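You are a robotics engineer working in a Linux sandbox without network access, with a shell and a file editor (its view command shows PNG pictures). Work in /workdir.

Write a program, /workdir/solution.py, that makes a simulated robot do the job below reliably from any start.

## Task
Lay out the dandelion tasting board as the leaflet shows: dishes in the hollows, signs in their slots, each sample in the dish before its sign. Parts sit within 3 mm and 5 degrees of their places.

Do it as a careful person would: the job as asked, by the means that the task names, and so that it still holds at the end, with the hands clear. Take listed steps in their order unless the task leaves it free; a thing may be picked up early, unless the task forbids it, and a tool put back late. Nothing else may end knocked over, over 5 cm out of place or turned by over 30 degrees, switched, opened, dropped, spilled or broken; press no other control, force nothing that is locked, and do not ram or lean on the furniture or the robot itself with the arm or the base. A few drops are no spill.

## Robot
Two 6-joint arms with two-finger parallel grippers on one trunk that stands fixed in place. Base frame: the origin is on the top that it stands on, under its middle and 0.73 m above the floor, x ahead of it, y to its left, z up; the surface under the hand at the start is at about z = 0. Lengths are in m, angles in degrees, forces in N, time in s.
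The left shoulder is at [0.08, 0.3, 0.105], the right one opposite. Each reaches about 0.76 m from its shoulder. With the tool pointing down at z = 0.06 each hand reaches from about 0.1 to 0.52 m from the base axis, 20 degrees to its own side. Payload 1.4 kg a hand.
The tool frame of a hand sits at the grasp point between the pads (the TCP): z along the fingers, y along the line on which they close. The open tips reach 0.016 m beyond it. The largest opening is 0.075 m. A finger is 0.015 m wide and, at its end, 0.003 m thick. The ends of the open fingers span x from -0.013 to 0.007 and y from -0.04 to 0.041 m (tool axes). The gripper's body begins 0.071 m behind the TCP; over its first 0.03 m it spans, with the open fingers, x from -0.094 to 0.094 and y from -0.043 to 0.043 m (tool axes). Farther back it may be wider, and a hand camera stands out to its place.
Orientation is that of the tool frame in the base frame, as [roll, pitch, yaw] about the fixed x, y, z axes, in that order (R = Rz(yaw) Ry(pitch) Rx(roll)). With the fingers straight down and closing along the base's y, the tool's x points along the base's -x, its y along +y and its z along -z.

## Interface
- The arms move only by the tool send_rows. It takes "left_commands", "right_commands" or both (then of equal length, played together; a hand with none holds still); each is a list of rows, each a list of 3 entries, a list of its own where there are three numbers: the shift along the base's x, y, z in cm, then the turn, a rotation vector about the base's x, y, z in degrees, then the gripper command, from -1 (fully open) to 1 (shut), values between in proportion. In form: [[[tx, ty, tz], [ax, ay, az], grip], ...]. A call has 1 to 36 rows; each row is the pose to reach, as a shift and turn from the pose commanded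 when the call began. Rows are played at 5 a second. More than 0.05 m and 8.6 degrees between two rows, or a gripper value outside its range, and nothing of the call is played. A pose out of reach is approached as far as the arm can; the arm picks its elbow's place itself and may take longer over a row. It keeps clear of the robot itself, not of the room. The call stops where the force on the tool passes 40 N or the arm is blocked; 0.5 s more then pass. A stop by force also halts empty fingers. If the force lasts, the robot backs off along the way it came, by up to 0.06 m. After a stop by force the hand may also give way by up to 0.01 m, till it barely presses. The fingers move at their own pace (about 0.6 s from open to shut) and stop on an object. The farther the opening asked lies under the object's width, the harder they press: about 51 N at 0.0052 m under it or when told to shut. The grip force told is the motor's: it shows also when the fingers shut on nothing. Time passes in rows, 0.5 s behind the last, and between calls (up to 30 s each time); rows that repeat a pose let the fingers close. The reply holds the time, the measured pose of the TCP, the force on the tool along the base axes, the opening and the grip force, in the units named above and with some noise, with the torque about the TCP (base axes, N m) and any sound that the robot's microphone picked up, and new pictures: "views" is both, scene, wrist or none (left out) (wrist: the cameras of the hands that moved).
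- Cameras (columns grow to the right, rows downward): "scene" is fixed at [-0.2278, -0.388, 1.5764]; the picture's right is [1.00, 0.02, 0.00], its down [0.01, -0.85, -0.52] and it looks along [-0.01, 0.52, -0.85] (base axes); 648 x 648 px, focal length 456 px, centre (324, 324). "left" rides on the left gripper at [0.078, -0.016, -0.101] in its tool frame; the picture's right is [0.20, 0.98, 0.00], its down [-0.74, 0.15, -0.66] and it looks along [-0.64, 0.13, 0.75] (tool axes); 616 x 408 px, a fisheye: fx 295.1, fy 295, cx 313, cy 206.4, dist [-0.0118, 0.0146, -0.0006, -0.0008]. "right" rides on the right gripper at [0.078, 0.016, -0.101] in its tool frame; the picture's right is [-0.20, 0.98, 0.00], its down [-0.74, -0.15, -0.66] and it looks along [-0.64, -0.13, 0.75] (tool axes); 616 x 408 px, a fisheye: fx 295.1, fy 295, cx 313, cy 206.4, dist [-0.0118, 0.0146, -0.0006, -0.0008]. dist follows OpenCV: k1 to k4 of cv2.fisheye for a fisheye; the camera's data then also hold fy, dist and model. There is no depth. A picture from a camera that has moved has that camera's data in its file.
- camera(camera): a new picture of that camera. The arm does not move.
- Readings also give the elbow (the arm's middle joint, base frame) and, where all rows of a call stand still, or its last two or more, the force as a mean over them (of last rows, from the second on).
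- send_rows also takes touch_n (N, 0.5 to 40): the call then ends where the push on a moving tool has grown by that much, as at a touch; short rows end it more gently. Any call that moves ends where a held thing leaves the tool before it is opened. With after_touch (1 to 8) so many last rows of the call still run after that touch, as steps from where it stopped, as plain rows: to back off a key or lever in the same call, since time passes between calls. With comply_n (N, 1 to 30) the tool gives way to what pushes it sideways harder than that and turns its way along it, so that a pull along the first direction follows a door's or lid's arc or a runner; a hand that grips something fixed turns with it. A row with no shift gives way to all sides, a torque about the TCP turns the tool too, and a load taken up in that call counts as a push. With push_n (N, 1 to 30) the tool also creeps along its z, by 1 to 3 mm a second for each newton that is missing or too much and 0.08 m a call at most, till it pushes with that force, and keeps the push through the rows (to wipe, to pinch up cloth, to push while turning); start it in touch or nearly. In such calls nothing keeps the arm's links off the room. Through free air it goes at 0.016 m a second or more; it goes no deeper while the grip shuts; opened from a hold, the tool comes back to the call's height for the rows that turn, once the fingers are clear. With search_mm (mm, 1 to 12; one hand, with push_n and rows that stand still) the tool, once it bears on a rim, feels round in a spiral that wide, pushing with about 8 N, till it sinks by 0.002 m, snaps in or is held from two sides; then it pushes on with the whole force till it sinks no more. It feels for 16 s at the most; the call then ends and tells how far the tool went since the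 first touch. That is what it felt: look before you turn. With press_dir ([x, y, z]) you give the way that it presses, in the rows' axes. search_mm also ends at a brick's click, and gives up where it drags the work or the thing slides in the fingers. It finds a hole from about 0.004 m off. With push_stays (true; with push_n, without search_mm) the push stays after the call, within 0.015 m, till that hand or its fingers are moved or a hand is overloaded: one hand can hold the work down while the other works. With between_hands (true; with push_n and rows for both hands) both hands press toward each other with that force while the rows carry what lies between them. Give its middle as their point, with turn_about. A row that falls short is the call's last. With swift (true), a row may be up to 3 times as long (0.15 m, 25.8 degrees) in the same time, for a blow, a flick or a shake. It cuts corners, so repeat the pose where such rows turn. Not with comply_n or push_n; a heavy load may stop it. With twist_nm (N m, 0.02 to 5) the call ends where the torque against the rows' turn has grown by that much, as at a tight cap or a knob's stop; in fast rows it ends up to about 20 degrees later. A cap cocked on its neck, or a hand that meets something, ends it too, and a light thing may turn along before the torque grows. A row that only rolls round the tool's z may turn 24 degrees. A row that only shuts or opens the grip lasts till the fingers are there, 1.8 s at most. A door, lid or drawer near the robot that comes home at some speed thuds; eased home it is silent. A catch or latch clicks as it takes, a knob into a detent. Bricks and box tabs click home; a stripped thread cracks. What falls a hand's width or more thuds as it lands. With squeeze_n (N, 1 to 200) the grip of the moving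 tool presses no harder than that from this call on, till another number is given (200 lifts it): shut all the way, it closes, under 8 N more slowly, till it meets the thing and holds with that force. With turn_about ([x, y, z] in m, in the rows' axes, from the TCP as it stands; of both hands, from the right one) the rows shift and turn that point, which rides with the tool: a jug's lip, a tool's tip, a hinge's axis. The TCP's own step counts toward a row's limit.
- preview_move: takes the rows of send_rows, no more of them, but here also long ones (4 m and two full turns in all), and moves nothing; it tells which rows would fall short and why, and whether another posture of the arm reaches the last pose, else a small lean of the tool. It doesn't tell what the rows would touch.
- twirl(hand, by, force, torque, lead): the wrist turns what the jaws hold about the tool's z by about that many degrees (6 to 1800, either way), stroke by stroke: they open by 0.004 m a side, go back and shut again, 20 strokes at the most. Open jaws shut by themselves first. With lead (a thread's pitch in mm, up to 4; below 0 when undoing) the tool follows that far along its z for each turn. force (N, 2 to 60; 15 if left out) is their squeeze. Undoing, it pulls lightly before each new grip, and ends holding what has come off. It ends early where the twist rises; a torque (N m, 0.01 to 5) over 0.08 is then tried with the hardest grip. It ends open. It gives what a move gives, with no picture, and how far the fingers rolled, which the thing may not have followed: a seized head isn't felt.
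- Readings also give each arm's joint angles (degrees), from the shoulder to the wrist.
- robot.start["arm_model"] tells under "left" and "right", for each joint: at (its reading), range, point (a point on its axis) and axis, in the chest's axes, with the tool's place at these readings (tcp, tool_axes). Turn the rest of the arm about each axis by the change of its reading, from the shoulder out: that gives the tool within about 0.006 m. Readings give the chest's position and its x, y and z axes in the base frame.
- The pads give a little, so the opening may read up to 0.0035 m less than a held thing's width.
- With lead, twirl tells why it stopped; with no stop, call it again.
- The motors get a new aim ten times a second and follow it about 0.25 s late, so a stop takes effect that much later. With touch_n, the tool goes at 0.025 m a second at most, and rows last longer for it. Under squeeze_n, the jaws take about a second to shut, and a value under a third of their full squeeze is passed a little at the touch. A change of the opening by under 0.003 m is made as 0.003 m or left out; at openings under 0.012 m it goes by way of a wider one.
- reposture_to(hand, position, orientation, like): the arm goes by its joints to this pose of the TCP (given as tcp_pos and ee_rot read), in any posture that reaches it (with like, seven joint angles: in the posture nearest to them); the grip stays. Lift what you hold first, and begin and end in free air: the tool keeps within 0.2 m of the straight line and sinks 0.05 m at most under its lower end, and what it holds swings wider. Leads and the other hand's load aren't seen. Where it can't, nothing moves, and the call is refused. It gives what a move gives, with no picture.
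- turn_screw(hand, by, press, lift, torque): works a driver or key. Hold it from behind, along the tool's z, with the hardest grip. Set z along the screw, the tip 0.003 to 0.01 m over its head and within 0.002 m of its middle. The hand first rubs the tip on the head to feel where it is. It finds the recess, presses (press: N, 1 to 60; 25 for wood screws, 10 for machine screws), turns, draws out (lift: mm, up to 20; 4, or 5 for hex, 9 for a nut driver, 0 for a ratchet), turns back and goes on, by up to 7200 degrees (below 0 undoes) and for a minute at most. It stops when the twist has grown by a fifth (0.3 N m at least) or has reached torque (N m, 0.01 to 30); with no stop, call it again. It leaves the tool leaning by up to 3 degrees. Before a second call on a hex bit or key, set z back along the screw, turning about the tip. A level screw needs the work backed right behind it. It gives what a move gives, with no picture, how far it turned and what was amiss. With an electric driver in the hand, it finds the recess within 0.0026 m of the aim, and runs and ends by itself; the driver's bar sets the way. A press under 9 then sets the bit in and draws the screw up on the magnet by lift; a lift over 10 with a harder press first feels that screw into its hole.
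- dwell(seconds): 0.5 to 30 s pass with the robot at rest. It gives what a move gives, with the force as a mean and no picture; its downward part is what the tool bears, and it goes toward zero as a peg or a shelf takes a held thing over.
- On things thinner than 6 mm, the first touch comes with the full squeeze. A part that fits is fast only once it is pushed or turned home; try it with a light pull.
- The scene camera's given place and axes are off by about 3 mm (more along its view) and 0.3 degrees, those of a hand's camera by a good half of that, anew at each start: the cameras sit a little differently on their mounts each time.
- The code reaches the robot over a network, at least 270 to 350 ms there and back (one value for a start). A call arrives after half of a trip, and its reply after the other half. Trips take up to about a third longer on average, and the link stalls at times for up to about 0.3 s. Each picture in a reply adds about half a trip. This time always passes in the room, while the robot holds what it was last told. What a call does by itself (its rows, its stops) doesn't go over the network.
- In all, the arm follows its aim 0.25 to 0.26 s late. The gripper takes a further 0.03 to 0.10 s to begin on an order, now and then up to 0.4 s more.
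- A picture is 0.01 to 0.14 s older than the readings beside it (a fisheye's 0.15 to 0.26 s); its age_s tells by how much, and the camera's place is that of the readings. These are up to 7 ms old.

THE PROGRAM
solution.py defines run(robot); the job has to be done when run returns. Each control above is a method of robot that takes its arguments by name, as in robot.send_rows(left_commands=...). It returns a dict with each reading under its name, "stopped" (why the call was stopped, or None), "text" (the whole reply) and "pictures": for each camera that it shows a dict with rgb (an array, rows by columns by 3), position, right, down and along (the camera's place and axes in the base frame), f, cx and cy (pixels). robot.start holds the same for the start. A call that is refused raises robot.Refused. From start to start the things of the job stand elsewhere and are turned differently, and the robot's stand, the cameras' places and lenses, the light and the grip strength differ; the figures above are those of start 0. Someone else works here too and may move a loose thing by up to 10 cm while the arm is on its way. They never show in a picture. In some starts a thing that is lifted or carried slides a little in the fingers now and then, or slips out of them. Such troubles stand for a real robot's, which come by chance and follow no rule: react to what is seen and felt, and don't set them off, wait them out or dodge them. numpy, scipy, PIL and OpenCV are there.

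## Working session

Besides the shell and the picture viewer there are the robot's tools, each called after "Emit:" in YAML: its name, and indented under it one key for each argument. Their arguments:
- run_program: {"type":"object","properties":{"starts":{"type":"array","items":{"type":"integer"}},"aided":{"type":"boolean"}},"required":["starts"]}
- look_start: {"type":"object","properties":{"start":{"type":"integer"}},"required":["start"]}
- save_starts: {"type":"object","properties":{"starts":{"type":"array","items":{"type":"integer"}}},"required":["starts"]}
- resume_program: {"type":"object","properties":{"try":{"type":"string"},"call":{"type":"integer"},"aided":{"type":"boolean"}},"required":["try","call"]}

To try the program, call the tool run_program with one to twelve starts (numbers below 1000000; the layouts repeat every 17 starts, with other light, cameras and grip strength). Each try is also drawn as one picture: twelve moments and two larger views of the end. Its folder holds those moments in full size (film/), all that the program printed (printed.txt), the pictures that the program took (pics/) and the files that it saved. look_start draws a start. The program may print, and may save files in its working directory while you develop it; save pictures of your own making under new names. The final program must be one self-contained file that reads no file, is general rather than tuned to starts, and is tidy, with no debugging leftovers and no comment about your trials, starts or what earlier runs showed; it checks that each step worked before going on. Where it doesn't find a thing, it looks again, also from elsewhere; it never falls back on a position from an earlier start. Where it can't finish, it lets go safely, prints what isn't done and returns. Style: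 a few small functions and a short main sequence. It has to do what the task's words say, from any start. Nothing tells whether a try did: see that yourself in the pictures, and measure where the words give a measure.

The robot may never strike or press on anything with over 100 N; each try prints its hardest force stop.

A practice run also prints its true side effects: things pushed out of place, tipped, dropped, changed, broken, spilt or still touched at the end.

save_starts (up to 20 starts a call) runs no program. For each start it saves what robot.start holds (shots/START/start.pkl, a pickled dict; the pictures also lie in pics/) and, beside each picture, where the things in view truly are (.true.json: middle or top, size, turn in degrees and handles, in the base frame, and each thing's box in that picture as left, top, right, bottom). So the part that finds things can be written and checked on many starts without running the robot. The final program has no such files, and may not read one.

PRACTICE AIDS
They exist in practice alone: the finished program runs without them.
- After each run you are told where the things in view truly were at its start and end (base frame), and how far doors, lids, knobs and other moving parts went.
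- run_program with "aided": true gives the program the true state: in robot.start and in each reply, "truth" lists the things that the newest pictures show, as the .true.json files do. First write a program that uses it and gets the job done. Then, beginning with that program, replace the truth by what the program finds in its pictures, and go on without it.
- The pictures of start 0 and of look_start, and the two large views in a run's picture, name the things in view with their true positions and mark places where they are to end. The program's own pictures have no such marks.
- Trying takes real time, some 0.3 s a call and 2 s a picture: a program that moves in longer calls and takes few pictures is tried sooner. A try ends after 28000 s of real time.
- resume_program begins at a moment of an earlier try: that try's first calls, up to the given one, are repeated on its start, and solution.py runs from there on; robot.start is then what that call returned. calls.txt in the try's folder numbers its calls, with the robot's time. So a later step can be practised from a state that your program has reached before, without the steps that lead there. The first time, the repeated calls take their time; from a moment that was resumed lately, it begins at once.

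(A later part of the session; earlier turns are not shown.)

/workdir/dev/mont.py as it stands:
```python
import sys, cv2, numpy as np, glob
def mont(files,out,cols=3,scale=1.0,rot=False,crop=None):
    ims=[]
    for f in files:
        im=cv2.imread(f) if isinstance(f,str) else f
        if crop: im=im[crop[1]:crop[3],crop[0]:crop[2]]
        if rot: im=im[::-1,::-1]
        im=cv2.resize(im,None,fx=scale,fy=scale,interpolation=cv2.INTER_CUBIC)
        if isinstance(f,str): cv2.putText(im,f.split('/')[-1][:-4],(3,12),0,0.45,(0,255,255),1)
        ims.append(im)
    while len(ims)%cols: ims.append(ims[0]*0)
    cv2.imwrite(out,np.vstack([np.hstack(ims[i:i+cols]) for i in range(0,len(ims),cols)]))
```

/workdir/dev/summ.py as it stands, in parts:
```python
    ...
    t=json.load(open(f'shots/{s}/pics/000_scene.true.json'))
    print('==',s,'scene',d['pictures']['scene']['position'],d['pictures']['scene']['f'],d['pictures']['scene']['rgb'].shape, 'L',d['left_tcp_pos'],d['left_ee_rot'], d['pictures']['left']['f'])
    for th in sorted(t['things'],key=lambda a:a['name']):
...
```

View /workdir/dev/m.png

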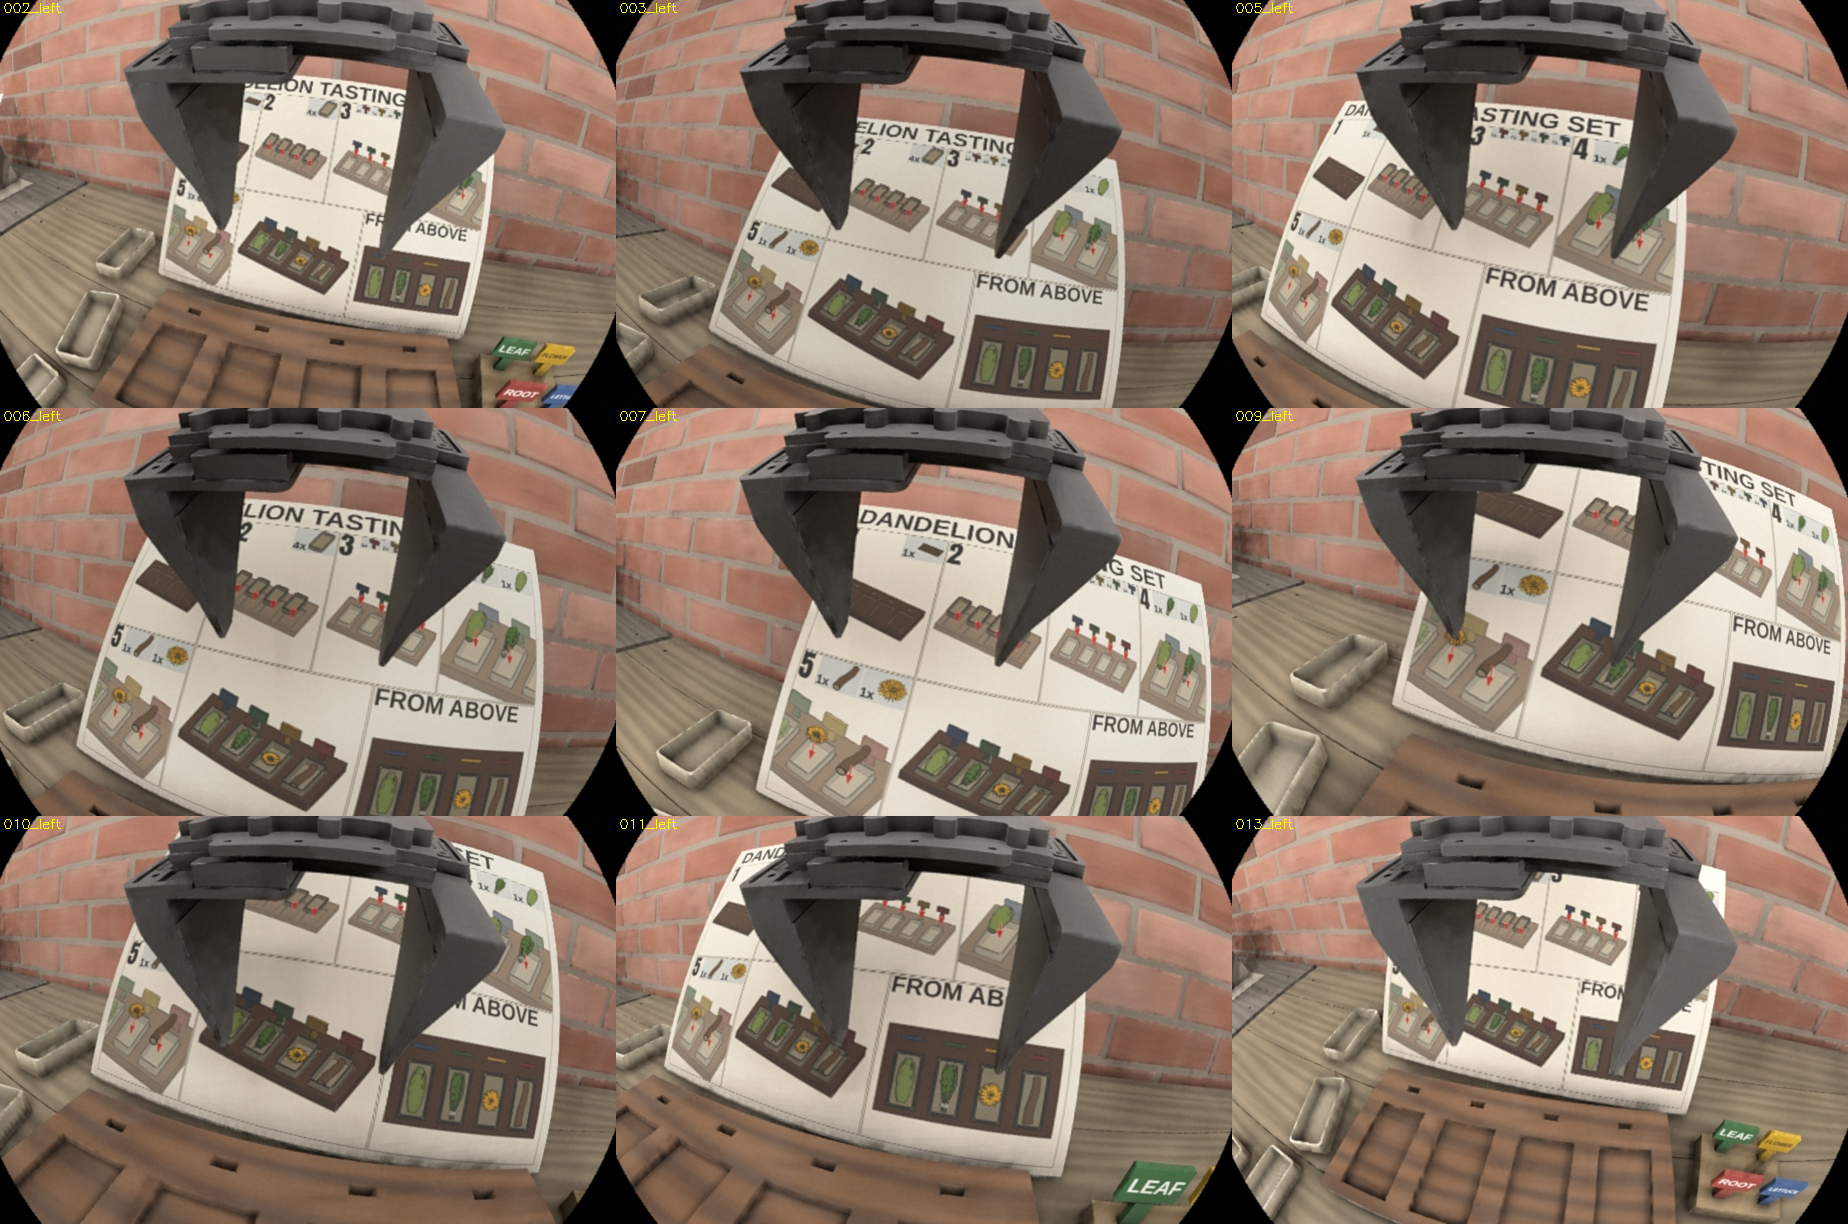

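```bash
cd /workdir/dev && cat > geo.py <<'E'
import json, numpy as np, cv2
def load(prefix):
    c=json.load(open(prefix+'.json')); c['rgb']=cv2.imread(prefix+'.png')[:,:,::-1].copy()
    return c
def proj(c,P):
    R=np.array([c['right'],c['down'],c['along']]); q=(np.asarray(P)-c['position'])@R.T
    r=np.hypot(q[...,0],q[...,1]); th=np.arctan2(r,q[...,2]); k=c['dist']
    td=th*(1+k[0]*th**2+k[1]*th**4+k[2]*th**6+k[3]*th**8)
    s=td/np.maximum(r,1e-9)
    return np.stack([c['f']*q[...,0]*s+c['cx'],c['fy']*q[...,1]*s+c['cy']],-1)
def plane(c,o,u,v,nu,nv):
    g=np.array(o)+np.arange(nu)[None,:,None]*np.array(u)+np.arange(nv)[:,None,None]*np.array(v)
    m=proj(c,g).astype(np.float32)
    return cv2.remap(c['rgb'],m[...,0],m[...,1],cv2.INTER_CUBIC)
E
python3 - <<'E'
from geo import *
out=[]
for i in (11,5,10):
    c=load(f'../runs/003_start1/pics/{i:03d}_left')
    up=np.array([0.5,0,0.866]); 
    im=plane(c,np.array([0.56,0.31,0.0])+up*0.16,np.array([0,-0.0003,0]),-up*0.0003,800,560)
    out.append(im)
c=load(f'../runs/003_start1/pics/007_left')
out.append(plane(c,np.array([0.56,0.55,0.0])+up*0.32,np.array([0,-0.0006,0]),-up*0.0006,800,560))
cv2.imwrite('m.png',np.vstack([np.hstack(out[:2]),np.hstack(out[2:])])[:,:,::-1])
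E
```

```text
(no output)
```

View /workdir/dev/m.png

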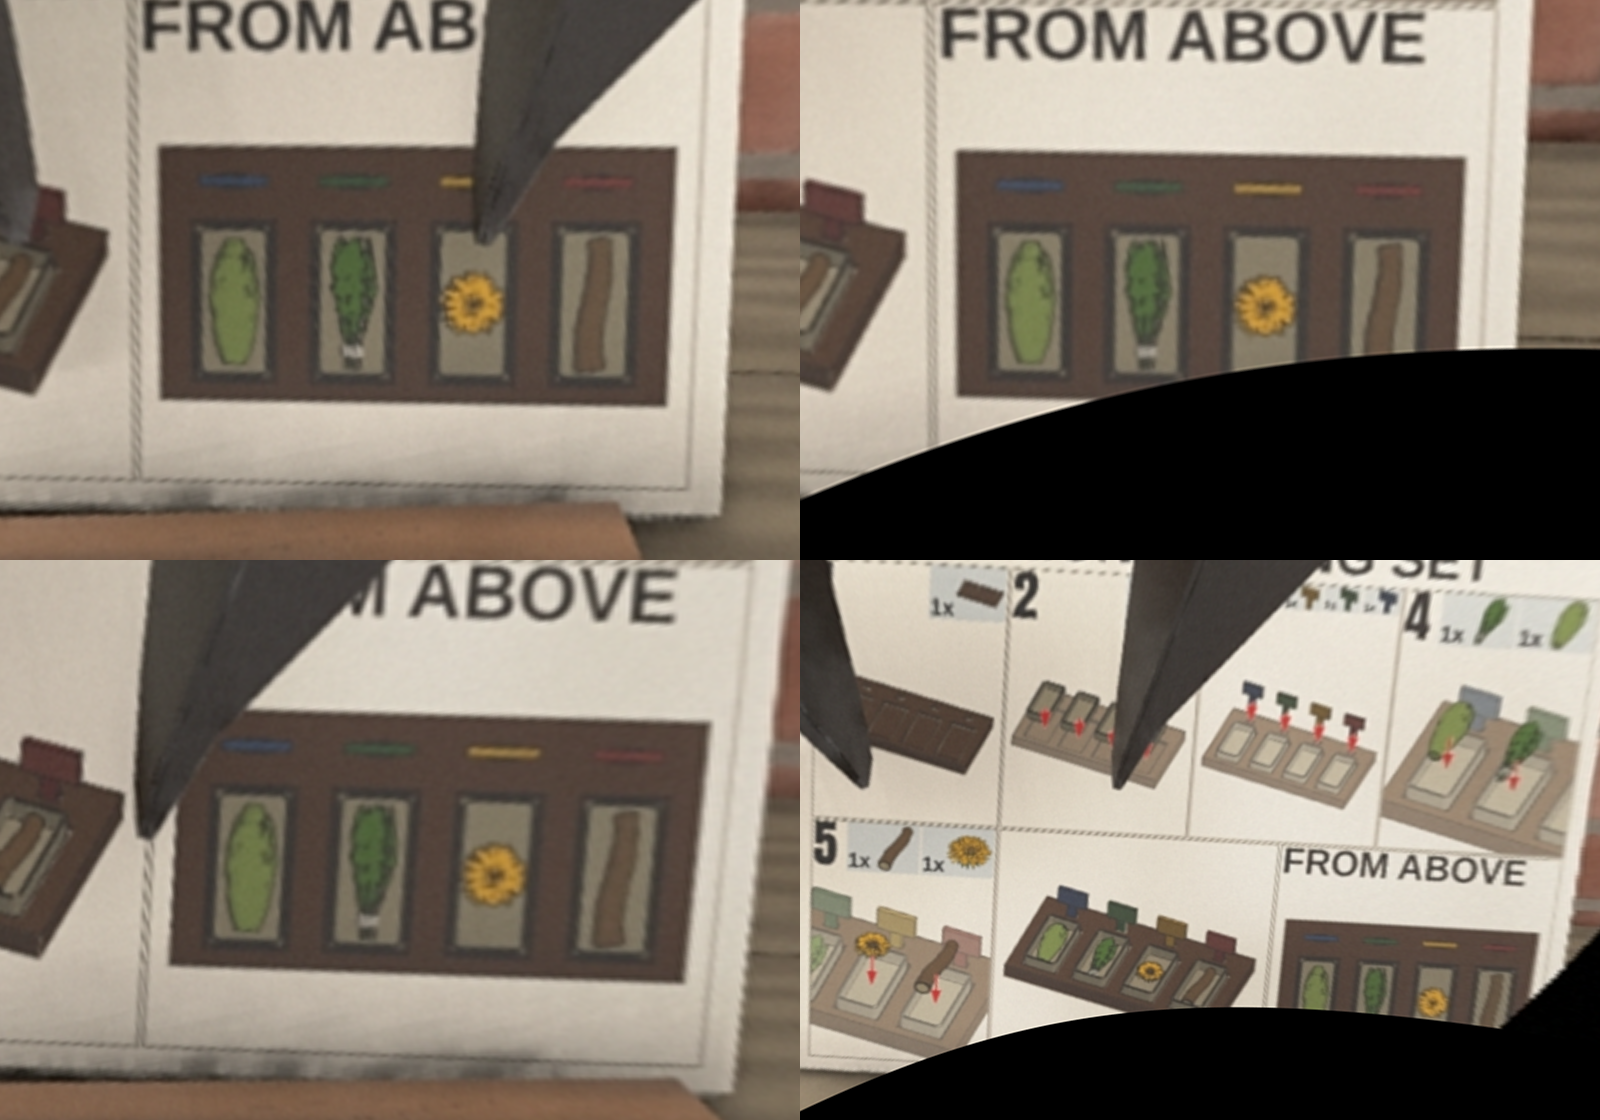

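```bash
cd /workdir/dev && cat > kin.py <<'E'
import numpy as np
from scipy.spatial.transform import Rotation as Rot
def rx(a): c,s=np.cos(a),np.sin(a); return np.array([[1,0,0],[0,c,-s],[0,s,c]])
def ry(a): c,s=np.cos(a),np.sin(a); return np.array([[c,0,s],[0,1,0],[-s,0,c]])
def rz(a): c,s=np.cos(a),np.sin(a); return np.array([[c,-s,0],[s,c,0],[0,0,1]])
def T_(R=np.eye(3),p=(0,0,0)):
    T=np.eye(4); T[:3,:3]=R; T[:3,3]=p; return T
rad=np.radians
BASE=np.array([0.06,0.3,0.105]); SH=0.02; L1=0.264; L2=np.hypot(0.245,0.06); A2=np.arctan2(0.06,0.245); L3=0.0741; TIP=np.array([0.044,0,0.1649])
LIM=rad([[-148,173],[-88,118],[2,175],[-88,88],[2,178],[-118,118]])
def frames(q):
    F=[T_(rz(-q[0]),BASE)]
    F.append(F[-1]@T_(ry(q[1]),(SH,0,0)))
    F.append(F[-1]@T_(ry(q[2]),(0,0,L1)))
    F.append(F[-1]@T_(ry(q[3]),(-0.06,0,0.245)))
    F.append(F[-1]@T_(rx(np.pi/2-q[4]),(0,0,L3)))
    F.append(F[-1]@T_(rz(-q[5])))
    F.append(F[-1]@T_(p=TIP))
    return F
def fk(q): return frames(q)[-1]
def ik(T):
    R=T[:3,:3]; W=T[:3,3]-R@TIP-BASE
    az=np.arctan2(W[1],W[0]); M=rz(-az)@R
    pitch=np.arctan2(M[0,2],M[2,2])%(2*np.pi); side=-np.arcsin(M[1,2]); roll=np.arctan2(M[1,0],M[1,1])
    r=np.hypot(W[0],W[1])-SH-L3*np.sin(pitch); z=W[2]-L3*np.cos(pitch)
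    c=(r*r+z*z-L1*L1-L2*L2)/(2*L1*L2)
    if abs(c)>1: return None
    e=np.arccos(c); s=np.arctan2(r,z)-np.arctan2(L2*np.sin(e),L1+L2*np.cos(e))
    return np.array([-az,s,e+A2,pitch-s-e-A2,np.pi/2-side,-roll])
def ok(T,margin=4,emin=30):
    q=ik(T)
    return q is not None and np.all(q>LIM[:,0]+rad(margin)) and np.all(q<LIM[:,1]-rad(margin)) and q[2]>rad(emin)
def tool(p,yaw=0,pitch=0,roll=0):
    return T_(rz(rad(yaw))@rx(rad(roll))@ry(np.pi-rad(pitch)),p)
def reading(r,h='left'):
    return T_(Rot.from_euler('xyz',r[h+'_ee_rot'],degrees=True).as_matrix(),r[h+'_tcp_pos'])
E
python3 - <<'E'
from kin import *
import pickle,json
np.set_printoptions(precision=4,suppress=True,linewidth=150)
for s in (0,1,12,13):
    d=pickle.load(open(f'../shots/{s}/start.pkl','rb')); m=d['arm_model']['left']
    q=rad(np.delete(m['at'],2)); T=fk(q)
    print(T[:3,3]-np.array(m['tcp'])-[0,0,0.105], np.degrees(Rot.from_matrix(T[:3,:3]@np.array(m['tool_axes'])).as_rotvec()), np.degrees(ik(reading(d))-q), m['at'])
    c=d['pictures']['left']; C=T_(np.array([c['right'],c['down'],c['along']]).T,c['position']); 
    print((np.linalg.inv(reading(d))@C)[:3].ravel(), c['cx'],c['cy'],c['f'],c['dist'])
for s in range(17):
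    t=json.load(open(f'../shots/{s}/pics/000_left.true.json'))['things']
    out=[]
    for th in t:
        x,y,z=th['centre']; a=th['yaw']+90
        if th['name']=='tasting dish':
            r=[]
            for off in (0,0.03):
                p=np.array([x-off*np.cos(rad(a)),y-off*np.sin(rad(a)),0.02])
                r.append(next((k for k in range(0,70,2) if ok(tool(p,a,k)) and ok(tool(p+[0,0,0.03],a,k))),None))
            out.append(f'D{r}')
    for th in t:
        x,y,z=th['centre']; a=th['yaw']+90
        if 'sign' in th['name']:
            p=np.array([x,y,0.06]); r=[]
            for da,sg in ((0,1),(-90,1),(90,-1)):
                r.append(next((k for k in range(0,70,2) if ok(tool(p,a+da,sg*k)) and ok(tool(p+[0,0,0.025],a+da,sg*k))),None))
            out.append(f'S{r}')
    print(s,' '.join(out).replace('None','-').replace(' ',''))
E
```

```text
[0.     0.     0.0012] [-0.0004 -0.0021  0.0015] [ 0.0253  0.0762  0.2011 -0.229   0.0222  0.0452] [0.37, 25.09, 0.0, 75.84, 79.92, 89.77, 0.45]
[ 0.2002 -0.7388 -0.6436  0.0777  0.9798  0.1512  0.1312 -0.0153  0.0003 -0.6567  0.754  -0.1008] 313.0 206.4 295.1 [-0.0118  0.0146 -0.0006 -0.0008]
[0.     0.     0.0012] [ 0.0043  0.0001 -0.0038] [ 0.0488 -0.0269  0.2956 -0.291   0.0046  0.0488] [0.39, 25.15, 0.0, 78.27, 77.3, 89.69, 0.39]
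[ 0.203  -0.7389 -0.6425  0.0775  0.9792  0.1534  0.133  -0.0154  0.0003 -0.6562  0.7546 -0.1006] 313.0 206.4 295.1 [-0.0118  0.0146 -0.0006 -0.0008]
[-0.0001 -0.      0.0013] [ 0.0017  0.0011 -0.0003] [-0.0049  0.0454  0.216  -0.249   0.0379 -0.0011] [-61.96, 21.2, 0.0, 81.31, 76.69, 90.61, -61.87]
[ 0.2024 -0.738  -0.6438  0.0779  0.9793  0.1533  0.1322 -0.016   0.0011 -0.6572  0.7537 -0.1004] 313.0 206.4 295.1 [-0.0118  0.0146 -0.0006 -0.0008]
[0.0001 0.     0.0013] [-0.0007 -0.0001  0.009 ] [ 0.0113 -0.0225  0.3526 -0.3116 -0.0236 -0.0388] [0.38, 25.29, 0.0, 73.57, 81.82, 89.72, 0.33]
[ 0.2043 -0.7386 -0.6424  0.077   0.9789  0.1539  0.1344 -0.0161 -0.0003 -0.6564  0.7544 -0.1008] 313.0 206.4 295.1 [-0.0118  0.0146 -0.0006 -0.0008]
0 D[0,0]D[0,0]D[6,2]D[24,18]S[14,14,-]S[16,18,16]S[26,30,-]S[6,4,-]
1 D[0,0]D[0,0]D[0,0]D[32,26]S[6,6,0]S[12,18,4]S[18,24,10]S[2,0,0]
2 D[0,0]D[0,0]D[0,0]D[0,0]S[30,36,-]S[32,52,34]S[40,58,-]S[20,26,10]
3 D[0,0]D[0,0]D[0,0]D[22,16]S[0,0,-]S[0,0,-]S[4,4,-]S[0,0,-]
4 D[0,0]D[0,0]D[12,6]D[34,28]S[2,0,10]S[6,2,0]S[10,12,0]S[0,0,0]
5 D[0,0]D[0,0]D[0,0]D[-,-]S[4,0,0]S[14,-,-]S[14,-,-]S[4,0,0]
6 D[0,0]D[0,0]D[4,0]D[14,8]S[4,4,-]S[4,4,-]S[12,12,-]S[0,0,-]
7 D[0,0]D[0,0]D[0,0]D[14,6]S[8,8,-]S[4,4,-]S[16,14,-]S[0,0,-]
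8 D[0,0]D[0,0]D[0,0]D[0,0]S[36,38,-]S[34,46,-]S[46,54,-]S[24,28,-]
9 D[0,0]D[0,0]D[4,0]D[12,6]S[38,20,-]S[16,12,-]S[42,24,-]S[6,8,-]
10 D[0,0]D[0,0]D[4,0]D[32,26]S[4,2,-]S[6,6,0]S[12,14,18]S[0,0,2]
11 D[0,0]D[0,0]D[6,0]D[44,38]S[8,8,-]S[4,4,-]S[16,14,-]S[0,0,-]
12 D[0,0]D[0,0]D[0,0]D[0,0]S[-,40,-]S[50,36,-]S[-,48,-]S[42,28,-]
13 D[0,0]D[0,0]D[2,0]D[32,24]S[0,0,0]S[6,2,0]S[8,10,0]S[0,0,0]
14 D[0,0]D[2,0]D[26,18]D[0,0]S[2,2,-]S[4,2,12]S[10,10,-]S[0,0,28]
15 D[0,0]D[0,0]D[14,8]D[38,32]S[10,8,-]S[6,6,-]S[18,16,-]S[0,0,-]
16 D[0,0]D[0,0]D[10,4]D[28,22]S[0,0,-]S[4,0,0]S[8,8,18]S[0,0,2]
```

```bash
cd /workdir/dev && sed -i 's/0.044,0,0.1649/0.044,0,0.1661/' kin.py && cat > base0.py <<'E'
import pickle
class Arm:
    def __init__(s, robot, hand='left'):
        s.robot=robot; s.r=robot.start; s.h=hand; s.cmd=reading(s.r,hand); s.grip=-1; s.log=[]
    def play(s, Ts, **kw):
        while Ts:
            part,Ts=Ts[:36],Ts[36:]
            rows=[[[float(v) for v in (T[:3,3]-s.cmd[:3,3])*100], [float(v) for v in Rot.from_matrix(T[:3,:3]@s.cmd[:3,:3].T).as_rotvec(degrees=True)], s.grip] for T in part]
            k=dict(kw)
            if Ts: k.pop('views',None)
            s.r=s.robot.send_rows(**{s.h+'_commands':rows},**k)
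            s.cmd=part[-1]
            s.log.append(dict(cmd=part,r=s.r,grip=s.grip))
            if s.r['stopped'] or 'out of reach' in s.r['text']: print(len(s.log),s.r['stopped'],[l for l in s.r['text'].split('\n') if 'reach' in l])
        return s.r
    def line(s,T,step=0.025,ang=6):
        d=T[:3,3]-s.cmd[:3,3]; w=Rot.from_matrix(T[:3,:3]@s.cmd[:3,:3].T).as_rotvec()
        n=int(max(np.linalg.norm(d)/step,np.linalg.norm(w)/rad(ang)))+1
        return [T_(Rot.from_rotvec(w*k/n).as_matrix()@s.cmd[:3,:3],s.cmd[:3,3]+d*k/n) for k in range(1,n+1)]
    def go(s,T,hold=2,**kw):
        return s.play(s.line(T)+[T]*hold,**kw)
    def jgo(s,T,hold=2,**kw):
        q0,q1=ik(s.cmd),ik(T); n=int(np.abs(q1-q0).max()/rad(4))+1
        while True:
            Ts=[s.cmd]+[fk(q0+(q1-q0)*k/n) for k in range(1,n+1)]
            if all(np.linalg.norm(a[:3,3]-b[:3,3])<0.035 and Rot.from_matrix(a[:3,:3].T@b[:3,:3]).magnitude()<rad(8) for a,b in zip(Ts,Ts[1:])): break
            n+=1
        return s.play(Ts[1:]+[T]*hold,**kw)
    def save(s,name='log.pkl'):
        pickle.dump(dict(start=s.robot.start,log=s.log),open(name,'wb'))
E
cat > e1.py <<'E'
def run(robot):
    a=Arm(robot)
    T=tool((0.38,0.3,0.12),0,5)
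    a.r=robot.reposture_to(hand='left',position=[float(v) for v in T[:3,3]],orientation=[float(v) for v in Rot.from_matrix(T[:3,:3]).as_euler('xyz',degrees=True)])
    print(a.r['text']); a.cmd=T
    rng=np.random.default_rng(0)
    for T in (T,tool((0.47,0.35,0.11),-80,10)):
        a.go(T)
        q0=ik(T)
        for d in list(np.arange(0,2.1,0.25))+list(np.arange(1.75,-2.1,-0.25))+list(np.arange(-1.75,0.1,0.25)):
            a.play([fk(q0+rad(d)*np.array([1,1,-1,1,1,1]))]*2)
        for k in range(25):
            a.go(fk(q0+rad(rng.uniform(-2,2,6))),hold=k%3)
            if k%5==0: a.play([a.cmd]*5)
    a.save()
E
cat kin.py base0.py e1.py > ../solution.py
```

```text
(no output)
```

Emit:
run_program:
  starts: [0,1]

```text
start 0: the program ran to its end; ended at 166 s after 129 calls; force stops 0; side effects: none; picture: runs/004_start0/film.png
truly, at the start (base frame, m): tasting board middle [0.414, 0.311, 0.013], turned -81.0 degrees; tasting dish middle [0.248, 0.547, 0.011], turned -97.0 degrees; lettuce sign middle [0.438, -0.004, 0.038], turned -87.0 degrees; lettuce heart middle [0.203, 0.115, 0.014], turned 19.0 degrees; tasting dish middle [0.222, 0.635, 0.011], turned -105.0 degrees; leaf sign middle [0.491, 0.059, 0.038], turned -87.0 degrees; dandelion leaf sprig middle [0.228, 0.43, 0.01], turned -89.0 degrees; tasting dish middle [0.464, 0.556, 0.011], turned -83.0 degrees; flower sign middle [0.494, -0.001, 0.038], turned -87.0 degrees; dandelion bloom middle [0.311, 0.076, 0.009], turned -68.0 degrees; tasting dish middle [0.458, 0.67, 0.011], turned -79.0 degrees; root sign middle [0.435, 0.056, 0.038], turned -87.0 degrees; root stick middle [0.219, 0.25, 0.01], turned 72.0 degrees; mill hopper middle [0.452, -0.255, 0.023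], turned -90.0 degrees; grounds drawer middle [0.298, -0.246, 0.024], turned -86.0 degrees; spindle cap middle [0.377, -0.135, 0.009], turned -90.0 degrees
truly, at the end (base frame, m): tasting board middle [0.414, 0.311, 0.013], turned -81.0 degrees; tasting dish middle [0.248, 0.547, 0.011], turned -97.0 degrees; lettuce sign middle [0.438, -0.004, 0.038], turned -87.0 degrees; lettuce heart middle [0.203, 0.115, 0.014], turned 19.0 degrees; tasting dish middle [0.222, 0.635, 0.011], turned -105.0 degrees; leaf sign middle [0.491, 0.059, 0.038], turned -87.0 degrees; dandelion leaf sprig middle [0.228, 0.43, 0.01], turned -89.0 degrees; tasting dish middle [0.464, 0.556, 0.011], turned -83.0 degrees; flower sign middle [0.494, -0.001, 0.038], turned -87.0 degrees; dandelion bloom middle [0.311, 0.076, 0.009], turned -68.0 degrees; tasting dish middle [0.458, 0.67, 0.011], turned -79.0 degrees; root sign middle [0.435, 0.056, 0.038], turned -87.0 degrees; root stick middle [0.219, 0.25, 0.01], turned 72.0 degrees; mill hopper middle [0.452, -0.255, 0.023], turned -90.0 degrees; grounds drawer middle [0.298, -0.246, 0.024], turned -86.0 degrees; tasting leaflet middle [0.636, 0.32, 0.133], turned -90.0 degrees
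t: 1.0
left_tcp_pos: [0.3809, 0.2989, 0.1196]
left_ee_rot: [-179.7, 4.7, -179.8]
left_wrist_force: [0.6, 0.3, 1.3]
left_wrist_torque: [0.01, 0.0, -0.01]
left_opening: 0.0751
left_grip_force: 0.1
left_joint angles: [0.1, 16.0, 0.0, 86.9, 72.4, 89.8, 0.2]
left_elbow: [0.1529, 0.3, 0.3588]
right_tcp_pos: [0.3959, -0.2969, 0.1222]
right_ee_rot: [179.8, -1.5, 179.5]
right_wrist_force: [-0.1, -0.9, 0.6]
right_wrist_torque: [0.01, 0.03, 0.01]
right_opening: 0.0751
right_grip_force: 0.1
right_joint angles: [0.3, 25.7, 0.0, 73.9, 81.9, 89.8, 0.8]
right_elbow: [0.1951, -0.2991, 0.343]
chest position: [0.0002, -0.0001, 0.1049]
chest axes: [[1.0, 0.0, 0.0], [0.0, 1.0, 0.0], [0.0, 0.0, 1.0]]

start 1: the program ran to its end; ended at 176 s after 129 calls; force stops 0; side effects: none; picture: runs/004_start1/film.png
truly, at the start (base frame, m): tasting board middle [0.428, 0.309, 0.013], turned -86.0 degrees; tasting dish middle [0.284, 0.55, 0.011], turned -91.0 degrees; lettuce sign middle [0.419, 0.025, 0.038], turned -99.0 degrees; lettuce heart middle [0.334, 0.024, 0.014], turned -19.0 degrees; tasting dish middle [0.253, 0.646, 0.011], turned -94.0 degrees; leaf sign middle [0.484, 0.076, 0.038], turned -99.0 degrees; dandelion leaf sprig middle [0.263, 0.37, 0.01], turned -108.0 degrees; tasting dish middle [0.409, 0.545, 0.011], turned -71.0 degrees; flower sign middle [0.475, 0.017, 0.038], turned -99.0 degrees; dandelion bloom middle [0.24, 0.121, 0.009], turned -116.0 degrees; tasting dish middle [0.551, 0.603, 0.011], turned -85.0 degrees; root sign middle [0.428, 0.085, 0.038], turned -99.0 degrees; root stick middle [0.281, 0.207, 0.01], turned 95.0 degrees; mill hopper middle [0.452, -0.255, 0.023], turned -90.0 degrees; grounds drawer middle [0.298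, -0.246, 0.024], turned -86.0 degrees; spindle cap middle [0.377, -0.135, 0.009], turned -90.0 degrees
truly, at the end (base frame, m): tasting board middle [0.428, 0.309, 0.013], turned -86.0 degrees; tasting dish middle [0.284, 0.55, 0.011], turned -91.0 degrees; lettuce sign middle [0.419, 0.025, 0.038], turned -99.0 degrees; lettuce heart middle [0.334, 0.024, 0.014], turned -19.0 degrees; tasting dish middle [0.253, 0.646, 0.011], turned -94.0 degrees; leaf sign middle [0.484, 0.076, 0.038], turned -99.0 degrees; dandelion leaf sprig middle [0.263, 0.37, 0.01], turned -108.0 degrees; tasting dish middle [0.409, 0.545, 0.011], turned -71.0 degrees; flower sign middle [0.475, 0.017, 0.038], turned -99.0 degrees; dandelion bloom middle [0.24, 0.121, 0.009], turned -116.0 degrees; tasting dish middle [0.551, 0.603, 0.011], turned -85.0 degrees; root sign middle [0.428, 0.085, 0.038], turned -99.0 degrees; root stick middle [0.281, 0.207, 0.01], turned 95.0 degrees; mill hopper middle [0.452, -0.255, 0.023], turned -90.0 degrees; grounds drawer middle [0.298, -0.246, 0.024], turned -86.0 degrees; tasting leaflet middle [0.636, 0.32, 0.133], turned -90.0 degrees
t: 1.0
left_tcp_pos: [0.3808, 0.298, 0.119]
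left_ee_rot: [-179.8, 4.7, -180.0]
left_wrist_force: [2.0, 0.2, 0.7]
left_wrist_torque: [0.0, 0.02, 0.03]
left_opening: 0.075
left_grip_force: 0.0
left_joint angles: [0.2, 16.0, 0.0, 87.0, 72.3, 89.8, 0.2]
left_elbow: [0.1532, 0.3, 0.359]
right_tcp_pos: [0.397, -0.2958, 0.1216]
right_ee_rot: [179.7, -1.4, -179.9]
right_wrist_force: [1.0, -0.1, -0.5]
right_wrist_torque: [0.0, 0.01, 0.0]
right_opening: 0.075
right_grip_force: 0.0
right_joint angles: [0.5, 25.9, 0.0, 73.7, 81.8, 89.7, 0.4]
right_elbow: [0.195, -0.299, 0.3429]
chest position: [-0.0003, 0.0, 0.105]
chest axes: [[1.0, 0.0, 0.0], [0.0, 1.0, 0.0], [0.0, 0.0, 1.0]]
```

```bash
cd /workdir/dev; ls ../runs/004_start0; python3 -c "import matplotlib; print(matplotlib.__version__)"; python3 - <<'E'
from kin import *
import pickle
np.set_printoptions(precision=2,suppress=True,linewidth=170,floatmode='fixed',sign=' ')
for s in (0,):
    L=pickle.load(open(f'../runs/004_start{s}/log.pkl','rb'))['log']
    q0=ik(L[0]['cmd'][-1])
    for i,e in enumerate(L[:66]):
        if 10<i<14 or 27<i<33: continue
        qc=ik(e['cmd'][-1]); q=ik(reading(e['r']))
        print(i,len(e['cmd']),np.degrees(qc-q0),np.degrees(q-qc),(reading(e['r'])-e['cmd'][-1])[:3,3]*1000)
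E
```

```text
calls.txt
film
film.png
log.pkl
pics
printed.txt
solution.py
0 3 [ 0.00  0.00  0.00  0.00  0.00  0.00] [ 0.04  0.47 -0.46  0.29 -0.28  0.24] [ 0.80 -1.20 -0.50]
1 2 [ 0.00  0.00  0.00  0.00  0.00  0.00] [ 0.02  0.44 -0.43  0.28 -0.28  0.22] [ 0.70 -1.10 -0.50]
2 2 [ 0.25  0.25 -0.25  0.25  0.25  0.25] [-0.08  0.27 -0.22  0.19 -0.23  0.02] [ 0.15 -0.24 -0.49]
3 2 [ 0.50  0.50 -0.50  0.50  0.50  0.50] [-0.16  0.05 -0.02 -0.03 -0.17 -0.16] [ 0.21  0.53 -0.19]
4 2 [ 0.75  0.75 -0.75  0.75  0.75  0.75] [-0.29 -0.25  0.31 -0.31 -0.42 -0.39] [-0.04  0.69 -0.08]
5 2 [ 1.00  1.00 -1.00  1.00  1.00  1.00] [-0.24 -0.25  0.25 -0.20 -0.46 -0.44] [-0.28  0.36  0.22]
6 2 [ 1.25  1.25 -1.25  1.25  1.25  1.25] [-0.13 -0.11  0.10 -0.13 -0.39 -0.43] [ 0.08 -0.08  0.13]
7 2 [ 1.50  1.50 -1.50  1.50  1.50  1.50] [-0.21 -0.13  0.08 -0.12 -0.41 -0.12] [ 0.13  0.09  0.33]
8 2 [ 1.75  1.75 -1.75  1.75  1.75  1.75] [-0.20 -0.18  0.14 -0.08 -0.36 -0.20] [-0.30  0.26  0.33]
9 2 [ 2.00  2.00 -2.00  2.00  2.00  2.00] [-0.24 -0.25  0.30 -0.20 -0.41 -0.34] [-0.44  0.42  0.03]
10 2 [ 1.75  1.75 -1.75  1.75  1.75  1.75] [-0.04  0.02  0.02  0.05 -0.16 -0.14] [-0.30 -0.14 -0.17]
14 2 [ 0.75  0.75 -0.75  0.75  0.75  0.75] [ 0.35  0.52 -0.43  0.48  0.23  0.44] [-0.14 -1.61 -0.78]
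15 2 [ 0.50  0.50 -0.50  0.50  0.50  0.50] [ 0.19  0.37 -0.24  0.18  0.26  0.38] [ 0.31 -0.57 -0.89]
16 2 [ 0.25  0.25 -0.25  0.25  0.25  0.25] [ 0.26  0.45 -0.26  0.36  0.50  0.46] [-0.35 -0.34 -1.19]
17 2 [ 0.00  0.00  0.00  0.00  0.00  0.00] [ 0.15  0.08  0.24 -0.11  0.44  0.45] [-0.50  0.10 -1.40]
18 2 [-0.25 -0.25  0.25 -0.25 -0.25 -0.25] [ 0.14  0.38 -0.09  0.26  0.25  0.24] [-0.65 -0.26 -1.51]
19 2 [-0.50 -0.50  0.50 -0.50 -0.50 -0.50] [ 0.17  0.55 -0.28  0.42  0.38  0.27] [-0.50 -0.03 -1.62]
20 2 [-0.75 -0.75  0.75 -0.75 -0.75 -0.75] [ 0.23  0.35  0.01  0.09  0.42  0.43] [-0.35 -0.39 -1.83]
21 2 [-1.00 -1.00  1.00 -1.00 -1.00 -1.00] [-0.05  0.22 -0.03  0.23  0.11  0.05] [-0.79  0.55 -0.94]
22 2 [-1.25 -1.25  1.25 -1.25 -1.25 -1.25] [ 0.04  0.54 -0.34  0.47  0.35  0.25] [-0.43  0.59 -1.26]
23 2 [-1.50 -1.50  1.50 -1.50 -1.50 -1.50] [-0.00  0.16  0.16  0.01  0.37  0.31] [-0.68  0.83 -1.48]
24 2 [-1.75 -1.75  1.75 -1.75 -1.75 -1.75] [-0.06  0.43 -0.14  0.30  0.26 -0.05] [-0.62  1.07 -1.59]
25 2 [-2.00 -2.00  2.00 -2.00 -2.00 -2.00] [ 0.10  0.34 -0.20  0.21  0.29  0.21] [ 0.05  0.11 -0.91]
26 2 [-1.75 -1.75  1.75 -1.75 -1.75 -1.75] [-0.12  0.05  0.10  0.04  0.05 -0.00] [-0.62  0.77 -0.69]
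27 2 [-1.50 -1.50  1.50 -1.50 -1.50 -1.50] [-0.21 -0.18  0.33 -0.20 -0.20 -0.20] [-0.58  0.73 -0.48]
33 2 [ 0.00  0.00  0.00  0.00  0.00  0.00] [ 0.01 -0.24  0.19 -0.16 -0.11 -0.09] [-0.20 -0.30  0.40]
34 1 [ 0.55 -0.92 -1.84 -1.93  1.25  1.65] [-0.20  0.31  0.74  0.06 -0.18 -0.51] [-3.11  1.04 -4.89]
35 5 [ 0.55 -0.92 -1.84 -1.93  1.25  1.65] [-0.18  0.31  0.69  0.10 -0.18 -0.50] [-3.11  0.94 -4.69]
36 3 [ 0.43  0.92  0.17  1.74  1.26 -1.99] [-0.07 -0.67  0.24 -0.54 -0.06  0.24] [ 1.14  0.03  2.17]
37 3 [ 1.43 -1.87  0.92 -1.30  1.45  0.17] [-0.28  0.37 -0.07  0.25 -0.27 -0.31] [-0.62  1.03 -1.57]
38 1 [-0.80 -0.31 -1.89 -1.50  0.68  0.59] [ 0.35 -0.60  0.58  0.03  0.18 -0.15] [-2.68 -1.40  0.82]
39 3 [ 0.46 -0.47  1.99  1.92  0.74  0.60] [-0.08 -0.06 -0.41 -0.06  0.18 -0.02] [ 2.03  0.95  1.82]
40 3 [ 0.75 -0.44 -1.46  0.89  0.10 -0.76] [-0.18 -0.11  0.14  0.18  0.25  0.23] [-1.37  1.56  0.05]
41 5 [ 0.75 -0.44 -1.46  0.89  0.10 -0.76] [-0.18 -0.11  0.14  0.18  0.25  0.23] [-1.37  1.56  0.05]
42 2 [-0.06  1.56  1.74 -0.57  0.29 -0.71] [ 0.26 -0.21 -0.30  0.18  0.18  0.01] [ 0.54 -0.89  2.35]
43 2 [ 0.38 -0.65 -0.43  1.56 -1.09  0.49] [-0.09  0.47  0.39 -0.45  0.22 -0.11] [ 0.46  1.22 -4.18]
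44 4 [-1.66  1.33  1.15 -1.04  1.51 -1.77] [ 0.18  0.00 -0.55  0.37 -0.20  0.29] [ 0.86 -1.80  2.28]
45 1 [-0.66 -1.40 -0.20  1.19 -1.08 -1.79] [-0.04  0.63 -0.07 -0.04  0.44  0.20] [ 0.66  1.34 -3.03]
46 2 [-0.38 -1.21 -1.64  0.32 -0.81  0.69] [-0.30  0.12  0.59  0.01 -0.08 -0.57] [-2.36  1.90 -3.09]
47 5 [-0.38 -1.21 -1.64  0.32 -0.81  0.69] [-0.30  0.14  0.57  0.02 -0.08 -0.57] [-2.26  1.90 -3.09]
48 3 [-1.20  1.77 -0.54 -1.58  0.52  1.71] [ 0.20 -0.59 -0.02  0.26 -0.38 -0.32] [-1.06 -1.99  3.35]
49 1 [-0.24  1.82 -0.00 -0.30  0.48  1.98] [-0.22 -0.35 -0.23 -0.04 -0.16 -0.25] [ 1.08  0.99  2.69]
50 2 [ 1.80 -0.16  1.03 -0.01  0.12  1.14] [-0.08  0.33 -0.05 -0.24  0.18  0.27] [ 1.29  0.73 -1.63]
51 3 [-0.34  0.94  0.84  1.73 -1.54  0.92] [ 0.12 -0.53  0.12 -0.33  0.28  0.17] [ 0.77  0.02  2.00]
52 1 [ 1.71  1.87 -1.94  1.45  1.92  1.83] [-0.22 -0.52  0.64 -0.16 -0.34 -0.44] [-2.10  0.65  0.17]
53 5 [ 1.71  1.87 -1.94  1.45  1.92  1.83] [-0.23 -0.60  0.70 -0.25 -0.43 -0.45] [-2.00  0.45  0.27]
54 2 [-1.40  1.89  1.56  1.29 -0.08 -1.07] [ 0.10 -0.24 -0.27  0.07  0.07  0.06] [ 0.89 -0.34  2.23]
55 3 [ 1.21  1.69 -0.94  0.16 -0.23  1.72] [-0.09 -0.05  0.41  0.12  0.02 -0.21] [-2.25  0.81 -1.26]
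56 1 [-1.84  0.93  0.46 -1.89  0.88 -1.94] [ 0.07  0.41 -0.46  0.53 -0.22  0.28] [-0.18 -1.29 -0.18]
57 2 [ 1.03  0.05  1.72 -1.74  1.37 -1.73] [-0.26  0.15  0.08  0.00 -0.31  0.01] [-0.34  0.58 -1.15]
58 3 [-0.62 -0.28  1.86  0.25 -0.96 -1.03] [ 0.26  0.34  0.02 -0.08  0.21 -0.03] [ 0.29 -0.78 -1.83]
59 5 [-0.62 -0.28  1.86  0.25 -0.96 -1.03] [ 0.24  0.34  0.02 -0.08  0.21 -0.04] [ 0.29 -0.68 -1.83]
60 2 [ 1.55 -1.10 -1.50 -0.85  0.34  0.22] [ 0.11  0.55 -0.48  0.68 -0.12 -0.06] [-0.74 -0.91 -0.80]
61 2 [ 1.24  0.24 -0.85 -0.35  1.27  0.51] [ 0.20 -0.60 -0.25  0.11 -0.12 -0.07] [ 0.34 -1.47  4.26]
62 3 [ 1.84 -0.52  0.21  0.38  1.39 -1.42] [-0.15  0.02  0.08 -0.39 -0.19  0.41] [ 1.31 -0.05 -0.61]
63 1 [-0.37  1.64 -1.83  1.29 -0.34  1.32] [ 0.11 -0.40  0.58 -0.48  0.21 -0.28] [-0.48  0.19 -0.40]
64 16 [ -4.95  17.06 -22.56   9.60  -9.96 -84.87] [ 0.15  0.12 -0.50  0.27  0.21  0.17] [ 0.70 -0.40  1.40]
65 2 [ -4.95  17.06 -22.56   9.60  -9.96 -84.87] [ 0.15  0.12 -0.50  0.27  0.21  0.17] [ 0.70 -0.40  1.40]Traceback (most recent call last):
  File "<string>", line 1, in <module>
    import matplotlib; print(matplotlib.__version__)
    ^^^^^^^^^^^^^^^^^
ModuleNotFoundError: No module named 'matplotlib'
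```

```bash
cd /workdir/dev && cat > e2.py <<'E'
def run(robot):
    a=Arm(robot)
    tr={t['name']:np.array(t['centre']) for t in robot.start['truth']}
    b=tr['tasting board']
    T=tool((0.36,0.3,0.125),0,5)
    a.r=robot.reposture_to(hand='left',position=[float(v) for v in T[:3,3]],orientation=[float(v) for v in Rot.from_matrix(T[:3,:3]).as_euler('xyz',degrees=True)])
    a.cmd=T
    rng=np.random.default_rng(int(b[0]*1000))
    cam=np.array([0.078,-0.016,-0.101]); look=np.array([-0.35,0.1,0.93])
    Ts=[]
    while len(Ts)<44:
        yaw=rng.uniform(-120,120); T=tool((0,0,0),yaw,rng.uniform(-30,35),rng.uniform(-25,25))
        aim=b+[rng.uniform(-0.1,0.06),rng.uniform(-0.14,0.14),0]
        d=T[:3,:3]@look
        T[:3,3]=aim-d*rng.uniform(0.17,0.36)-T[:3,:3]@cam
        if ok(T) and T[2,3]>0.11 and T[0,3]<0.46 and (T@[0.1,0,-0.1,1])[2]>0.12 and np.hypot(T[0,3]-0.06,T[1,3]-0.3)>0.18 and (T@[-0.09,0,-0.1,1])[0]<0.54: Ts.append(T)
    while Ts:
        q=ik(a.cmd); i=int(np.argmin([np.abs(ik(T)-q).max() for T in Ts]))
        T=Ts.pop(i)
        q1=ik(T)
        if min(fk(q+(q1-q)*k)[2,3] for k in np.linspace(0,1,10))<0.1: continue
        a.jgo(T,views='wrist')
    a.save()
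E
cat kin.py base0.py e2.py > ../solution.py
```

```text
(no output)
```

Emit:
run_program:
  starts: [1,3]
  aided: true

```text
start 1: the program ran to its end; ended at 125 s after 45 calls; force stops 0; side effects: none; picture: runs/005_start1/film.png
truly, at the start (base frame, m): tasting board middle [0.428, 0.309, 0.013], turned -86.0 degrees; tasting dish middle [0.284, 0.55, 0.011], turned -91.0 degrees; lettuce sign middle [0.419, 0.025, 0.038], turned -99.0 degrees; lettuce heart middle [0.334, 0.024, 0.014], turned -19.0 degrees; tasting dish middle [0.253, 0.646, 0.011], turned -94.0 degrees; leaf sign middle [0.484, 0.076, 0.038], turned -99.0 degrees; dandelion leaf sprig middle [0.263, 0.37, 0.01], turned -108.0 degrees; tasting dish middle [0.409, 0.545, 0.011], turned -71.0 degrees; flower sign middle [0.475, 0.017, 0.038], turned -99.0 degrees; dandelion bloom middle [0.24, 0.121, 0.009], turned -116.0 degrees; tasting dish middle [0.551, 0.603, 0.011], turned -85.0 degrees; root sign middle [0.428, 0.085, 0.038], turned -99.0 degrees; root stick middle [0.281, 0.207, 0.01], turned 95.0 degrees; mill hopper middle [0.452, -0.255, 0.023], turned -90.0 degrees; grounds drawer middle [0.298, -0.246, 0.024], turned -86.0 degrees; spindle cap middle [0.377, -0.135, 0.009], turned -90.0 degrees
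truly, at the end (base frame, m): tasting board middle [0.428, 0.309, 0.013], turned -86.0 degrees; tasting dish middle [0.284, 0.55, 0.011], turned -91.0 degrees; lettuce sign middle [0.419, 0.025, 0.038], turned -99.0 degrees; lettuce heart middle [0.334, 0.024, 0.014], turned -19.0 degrees; tasting dish middle [0.253, 0.646, 0.011], turned -94.0 degrees; leaf sign middle [0.484, 0.076, 0.038], turned -99.0 degrees; dandelion leaf sprig middle [0.263, 0.37, 0.01], turned -108.0 degrees; tasting dish middle [0.409, 0.545, 0.011], turned -71.0 degrees; flower sign middle [0.475, 0.017, 0.038], turned -99.0 degrees; dandelion bloom middle [0.24, 0.121, 0.009], turned -116.0 degrees; tasting dish middle [0.551, 0.603, 0.011], turned -85.0 degrees; root sign middle [0.428, 0.085, 0.038], turned -99.0 degrees; root stick middle [0.281, 0.207, 0.01], turned 95.0 degrees; mill hopper middle [0.452, -0.255, 0.023], turned -90.0 degrees; grounds drawer middle [0.298, -0.246, 0.024], turned -86.0 degrees; spindle cap middle [0.377, -0.135, 0.009], turned -90.0 degrees

start 3: the program ran to its end; ended at 121 s after 45 calls; force stops 0; side effects: none; picture: runs/005_start3/film.png
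truly, at the start (base frame, m): tasting board middle [0.362, 0.366, 0.013], turned -94.0 degrees; tasting dish middle [0.232, 0.602, 0.011], turned -96.0 degrees; lettuce sign middle [0.383, 0.054, 0.038], turned -74.0 degrees; lettuce heart middle [0.261, 0.032, 0.014], turned -35.0 degrees; tasting dish middle [0.17, 0.705, 0.011], turned -58.0 degrees; leaf sign middle [0.42, 0.127, 0.038], turned -74.0 degrees; dandelion leaf sprig middle [0.177, 0.386, 0.01], turned -57.0 degrees; tasting dish middle [0.395, 0.599, 0.011], turned -90.0 degrees; flower sign middle [0.436, 0.069, 0.038], turned -74.0 degrees; dandelion bloom middle [0.134, 0.165, 0.009], turned -86.0 degrees; tasting dish middle [0.432, 0.681, 0.011], turned -80.0 degrees; root sign middle [0.366, 0.111, 0.038], turned -74.0 degrees; root stick middle [0.201, 0.227, 0.01], turned 82.0 degrees; mill hopper middle [0.402, -0.205, 0.023], turned -90.0 degrees; tasting leaflet middle [0.578, 0.371, 0.133], turned -91.0 degrees; grounds drawer middle [0.248, -0.196, 0.024], turned -86.0 degrees
truly, at the end (base frame, m): tasting board middle [0.362, 0.366, 0.013], turned -94.0 degrees; tasting dish middle [0.232, 0.602, 0.011], turned -96.0 degrees; lettuce sign middle [0.383, 0.054, 0.038], turned -74.0 degrees; lettuce heart middle [0.261, 0.032, 0.014], turned -35.0 degrees; tasting dish middle [0.17, 0.705, 0.011], turned -58.0 degrees; leaf sign middle [0.42, 0.127, 0.038], turned -74.0 degrees; dandelion leaf sprig middle [0.177, 0.386, 0.01], turned -57.0 degrees; tasting dish middle [0.395, 0.599, 0.011], turned -90.0 degrees; flower sign middle [0.436, 0.069, 0.038], turned -74.0 degrees; dandelion bloom middle [0.134, 0.165, 0.009], turned -86.0 degrees; tasting dish middle [0.432, 0.681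, 0.011], turned -80.0 degrees; root sign middle [0.366, 0.111, 0.038], turned -74.0 degrees; root stick middle [0.201, 0.227, 0.01], turned 82.0 degrees; mill hopper middle [0.402, -0.205, 0.023], turned -90.0 degrees; grounds drawer middle [0.248, -0.196, 0.024], turned -86.0 degrees; burr spindle middle [0.397, -0.505, 0.073], turned -90.0 degrees
```

```bash
cd /workdir/dev && python3 - <<'E'
from mont import *
import pickle
L=pickle.load(open('../runs/005_start1/log.pkl','rb'))['log']
ims=[]
for i,e in enumerate(L):
    im=e['r']['pictures']['left']['rgb'][:,:,::-1].copy(); cv2.putText(im,str(i),(5,30),0,1,(0,255,255),2); ims.append(im)
mont(ims[::2][:20],'m.png',4,0.75)
E
```

```text
(no output)
```

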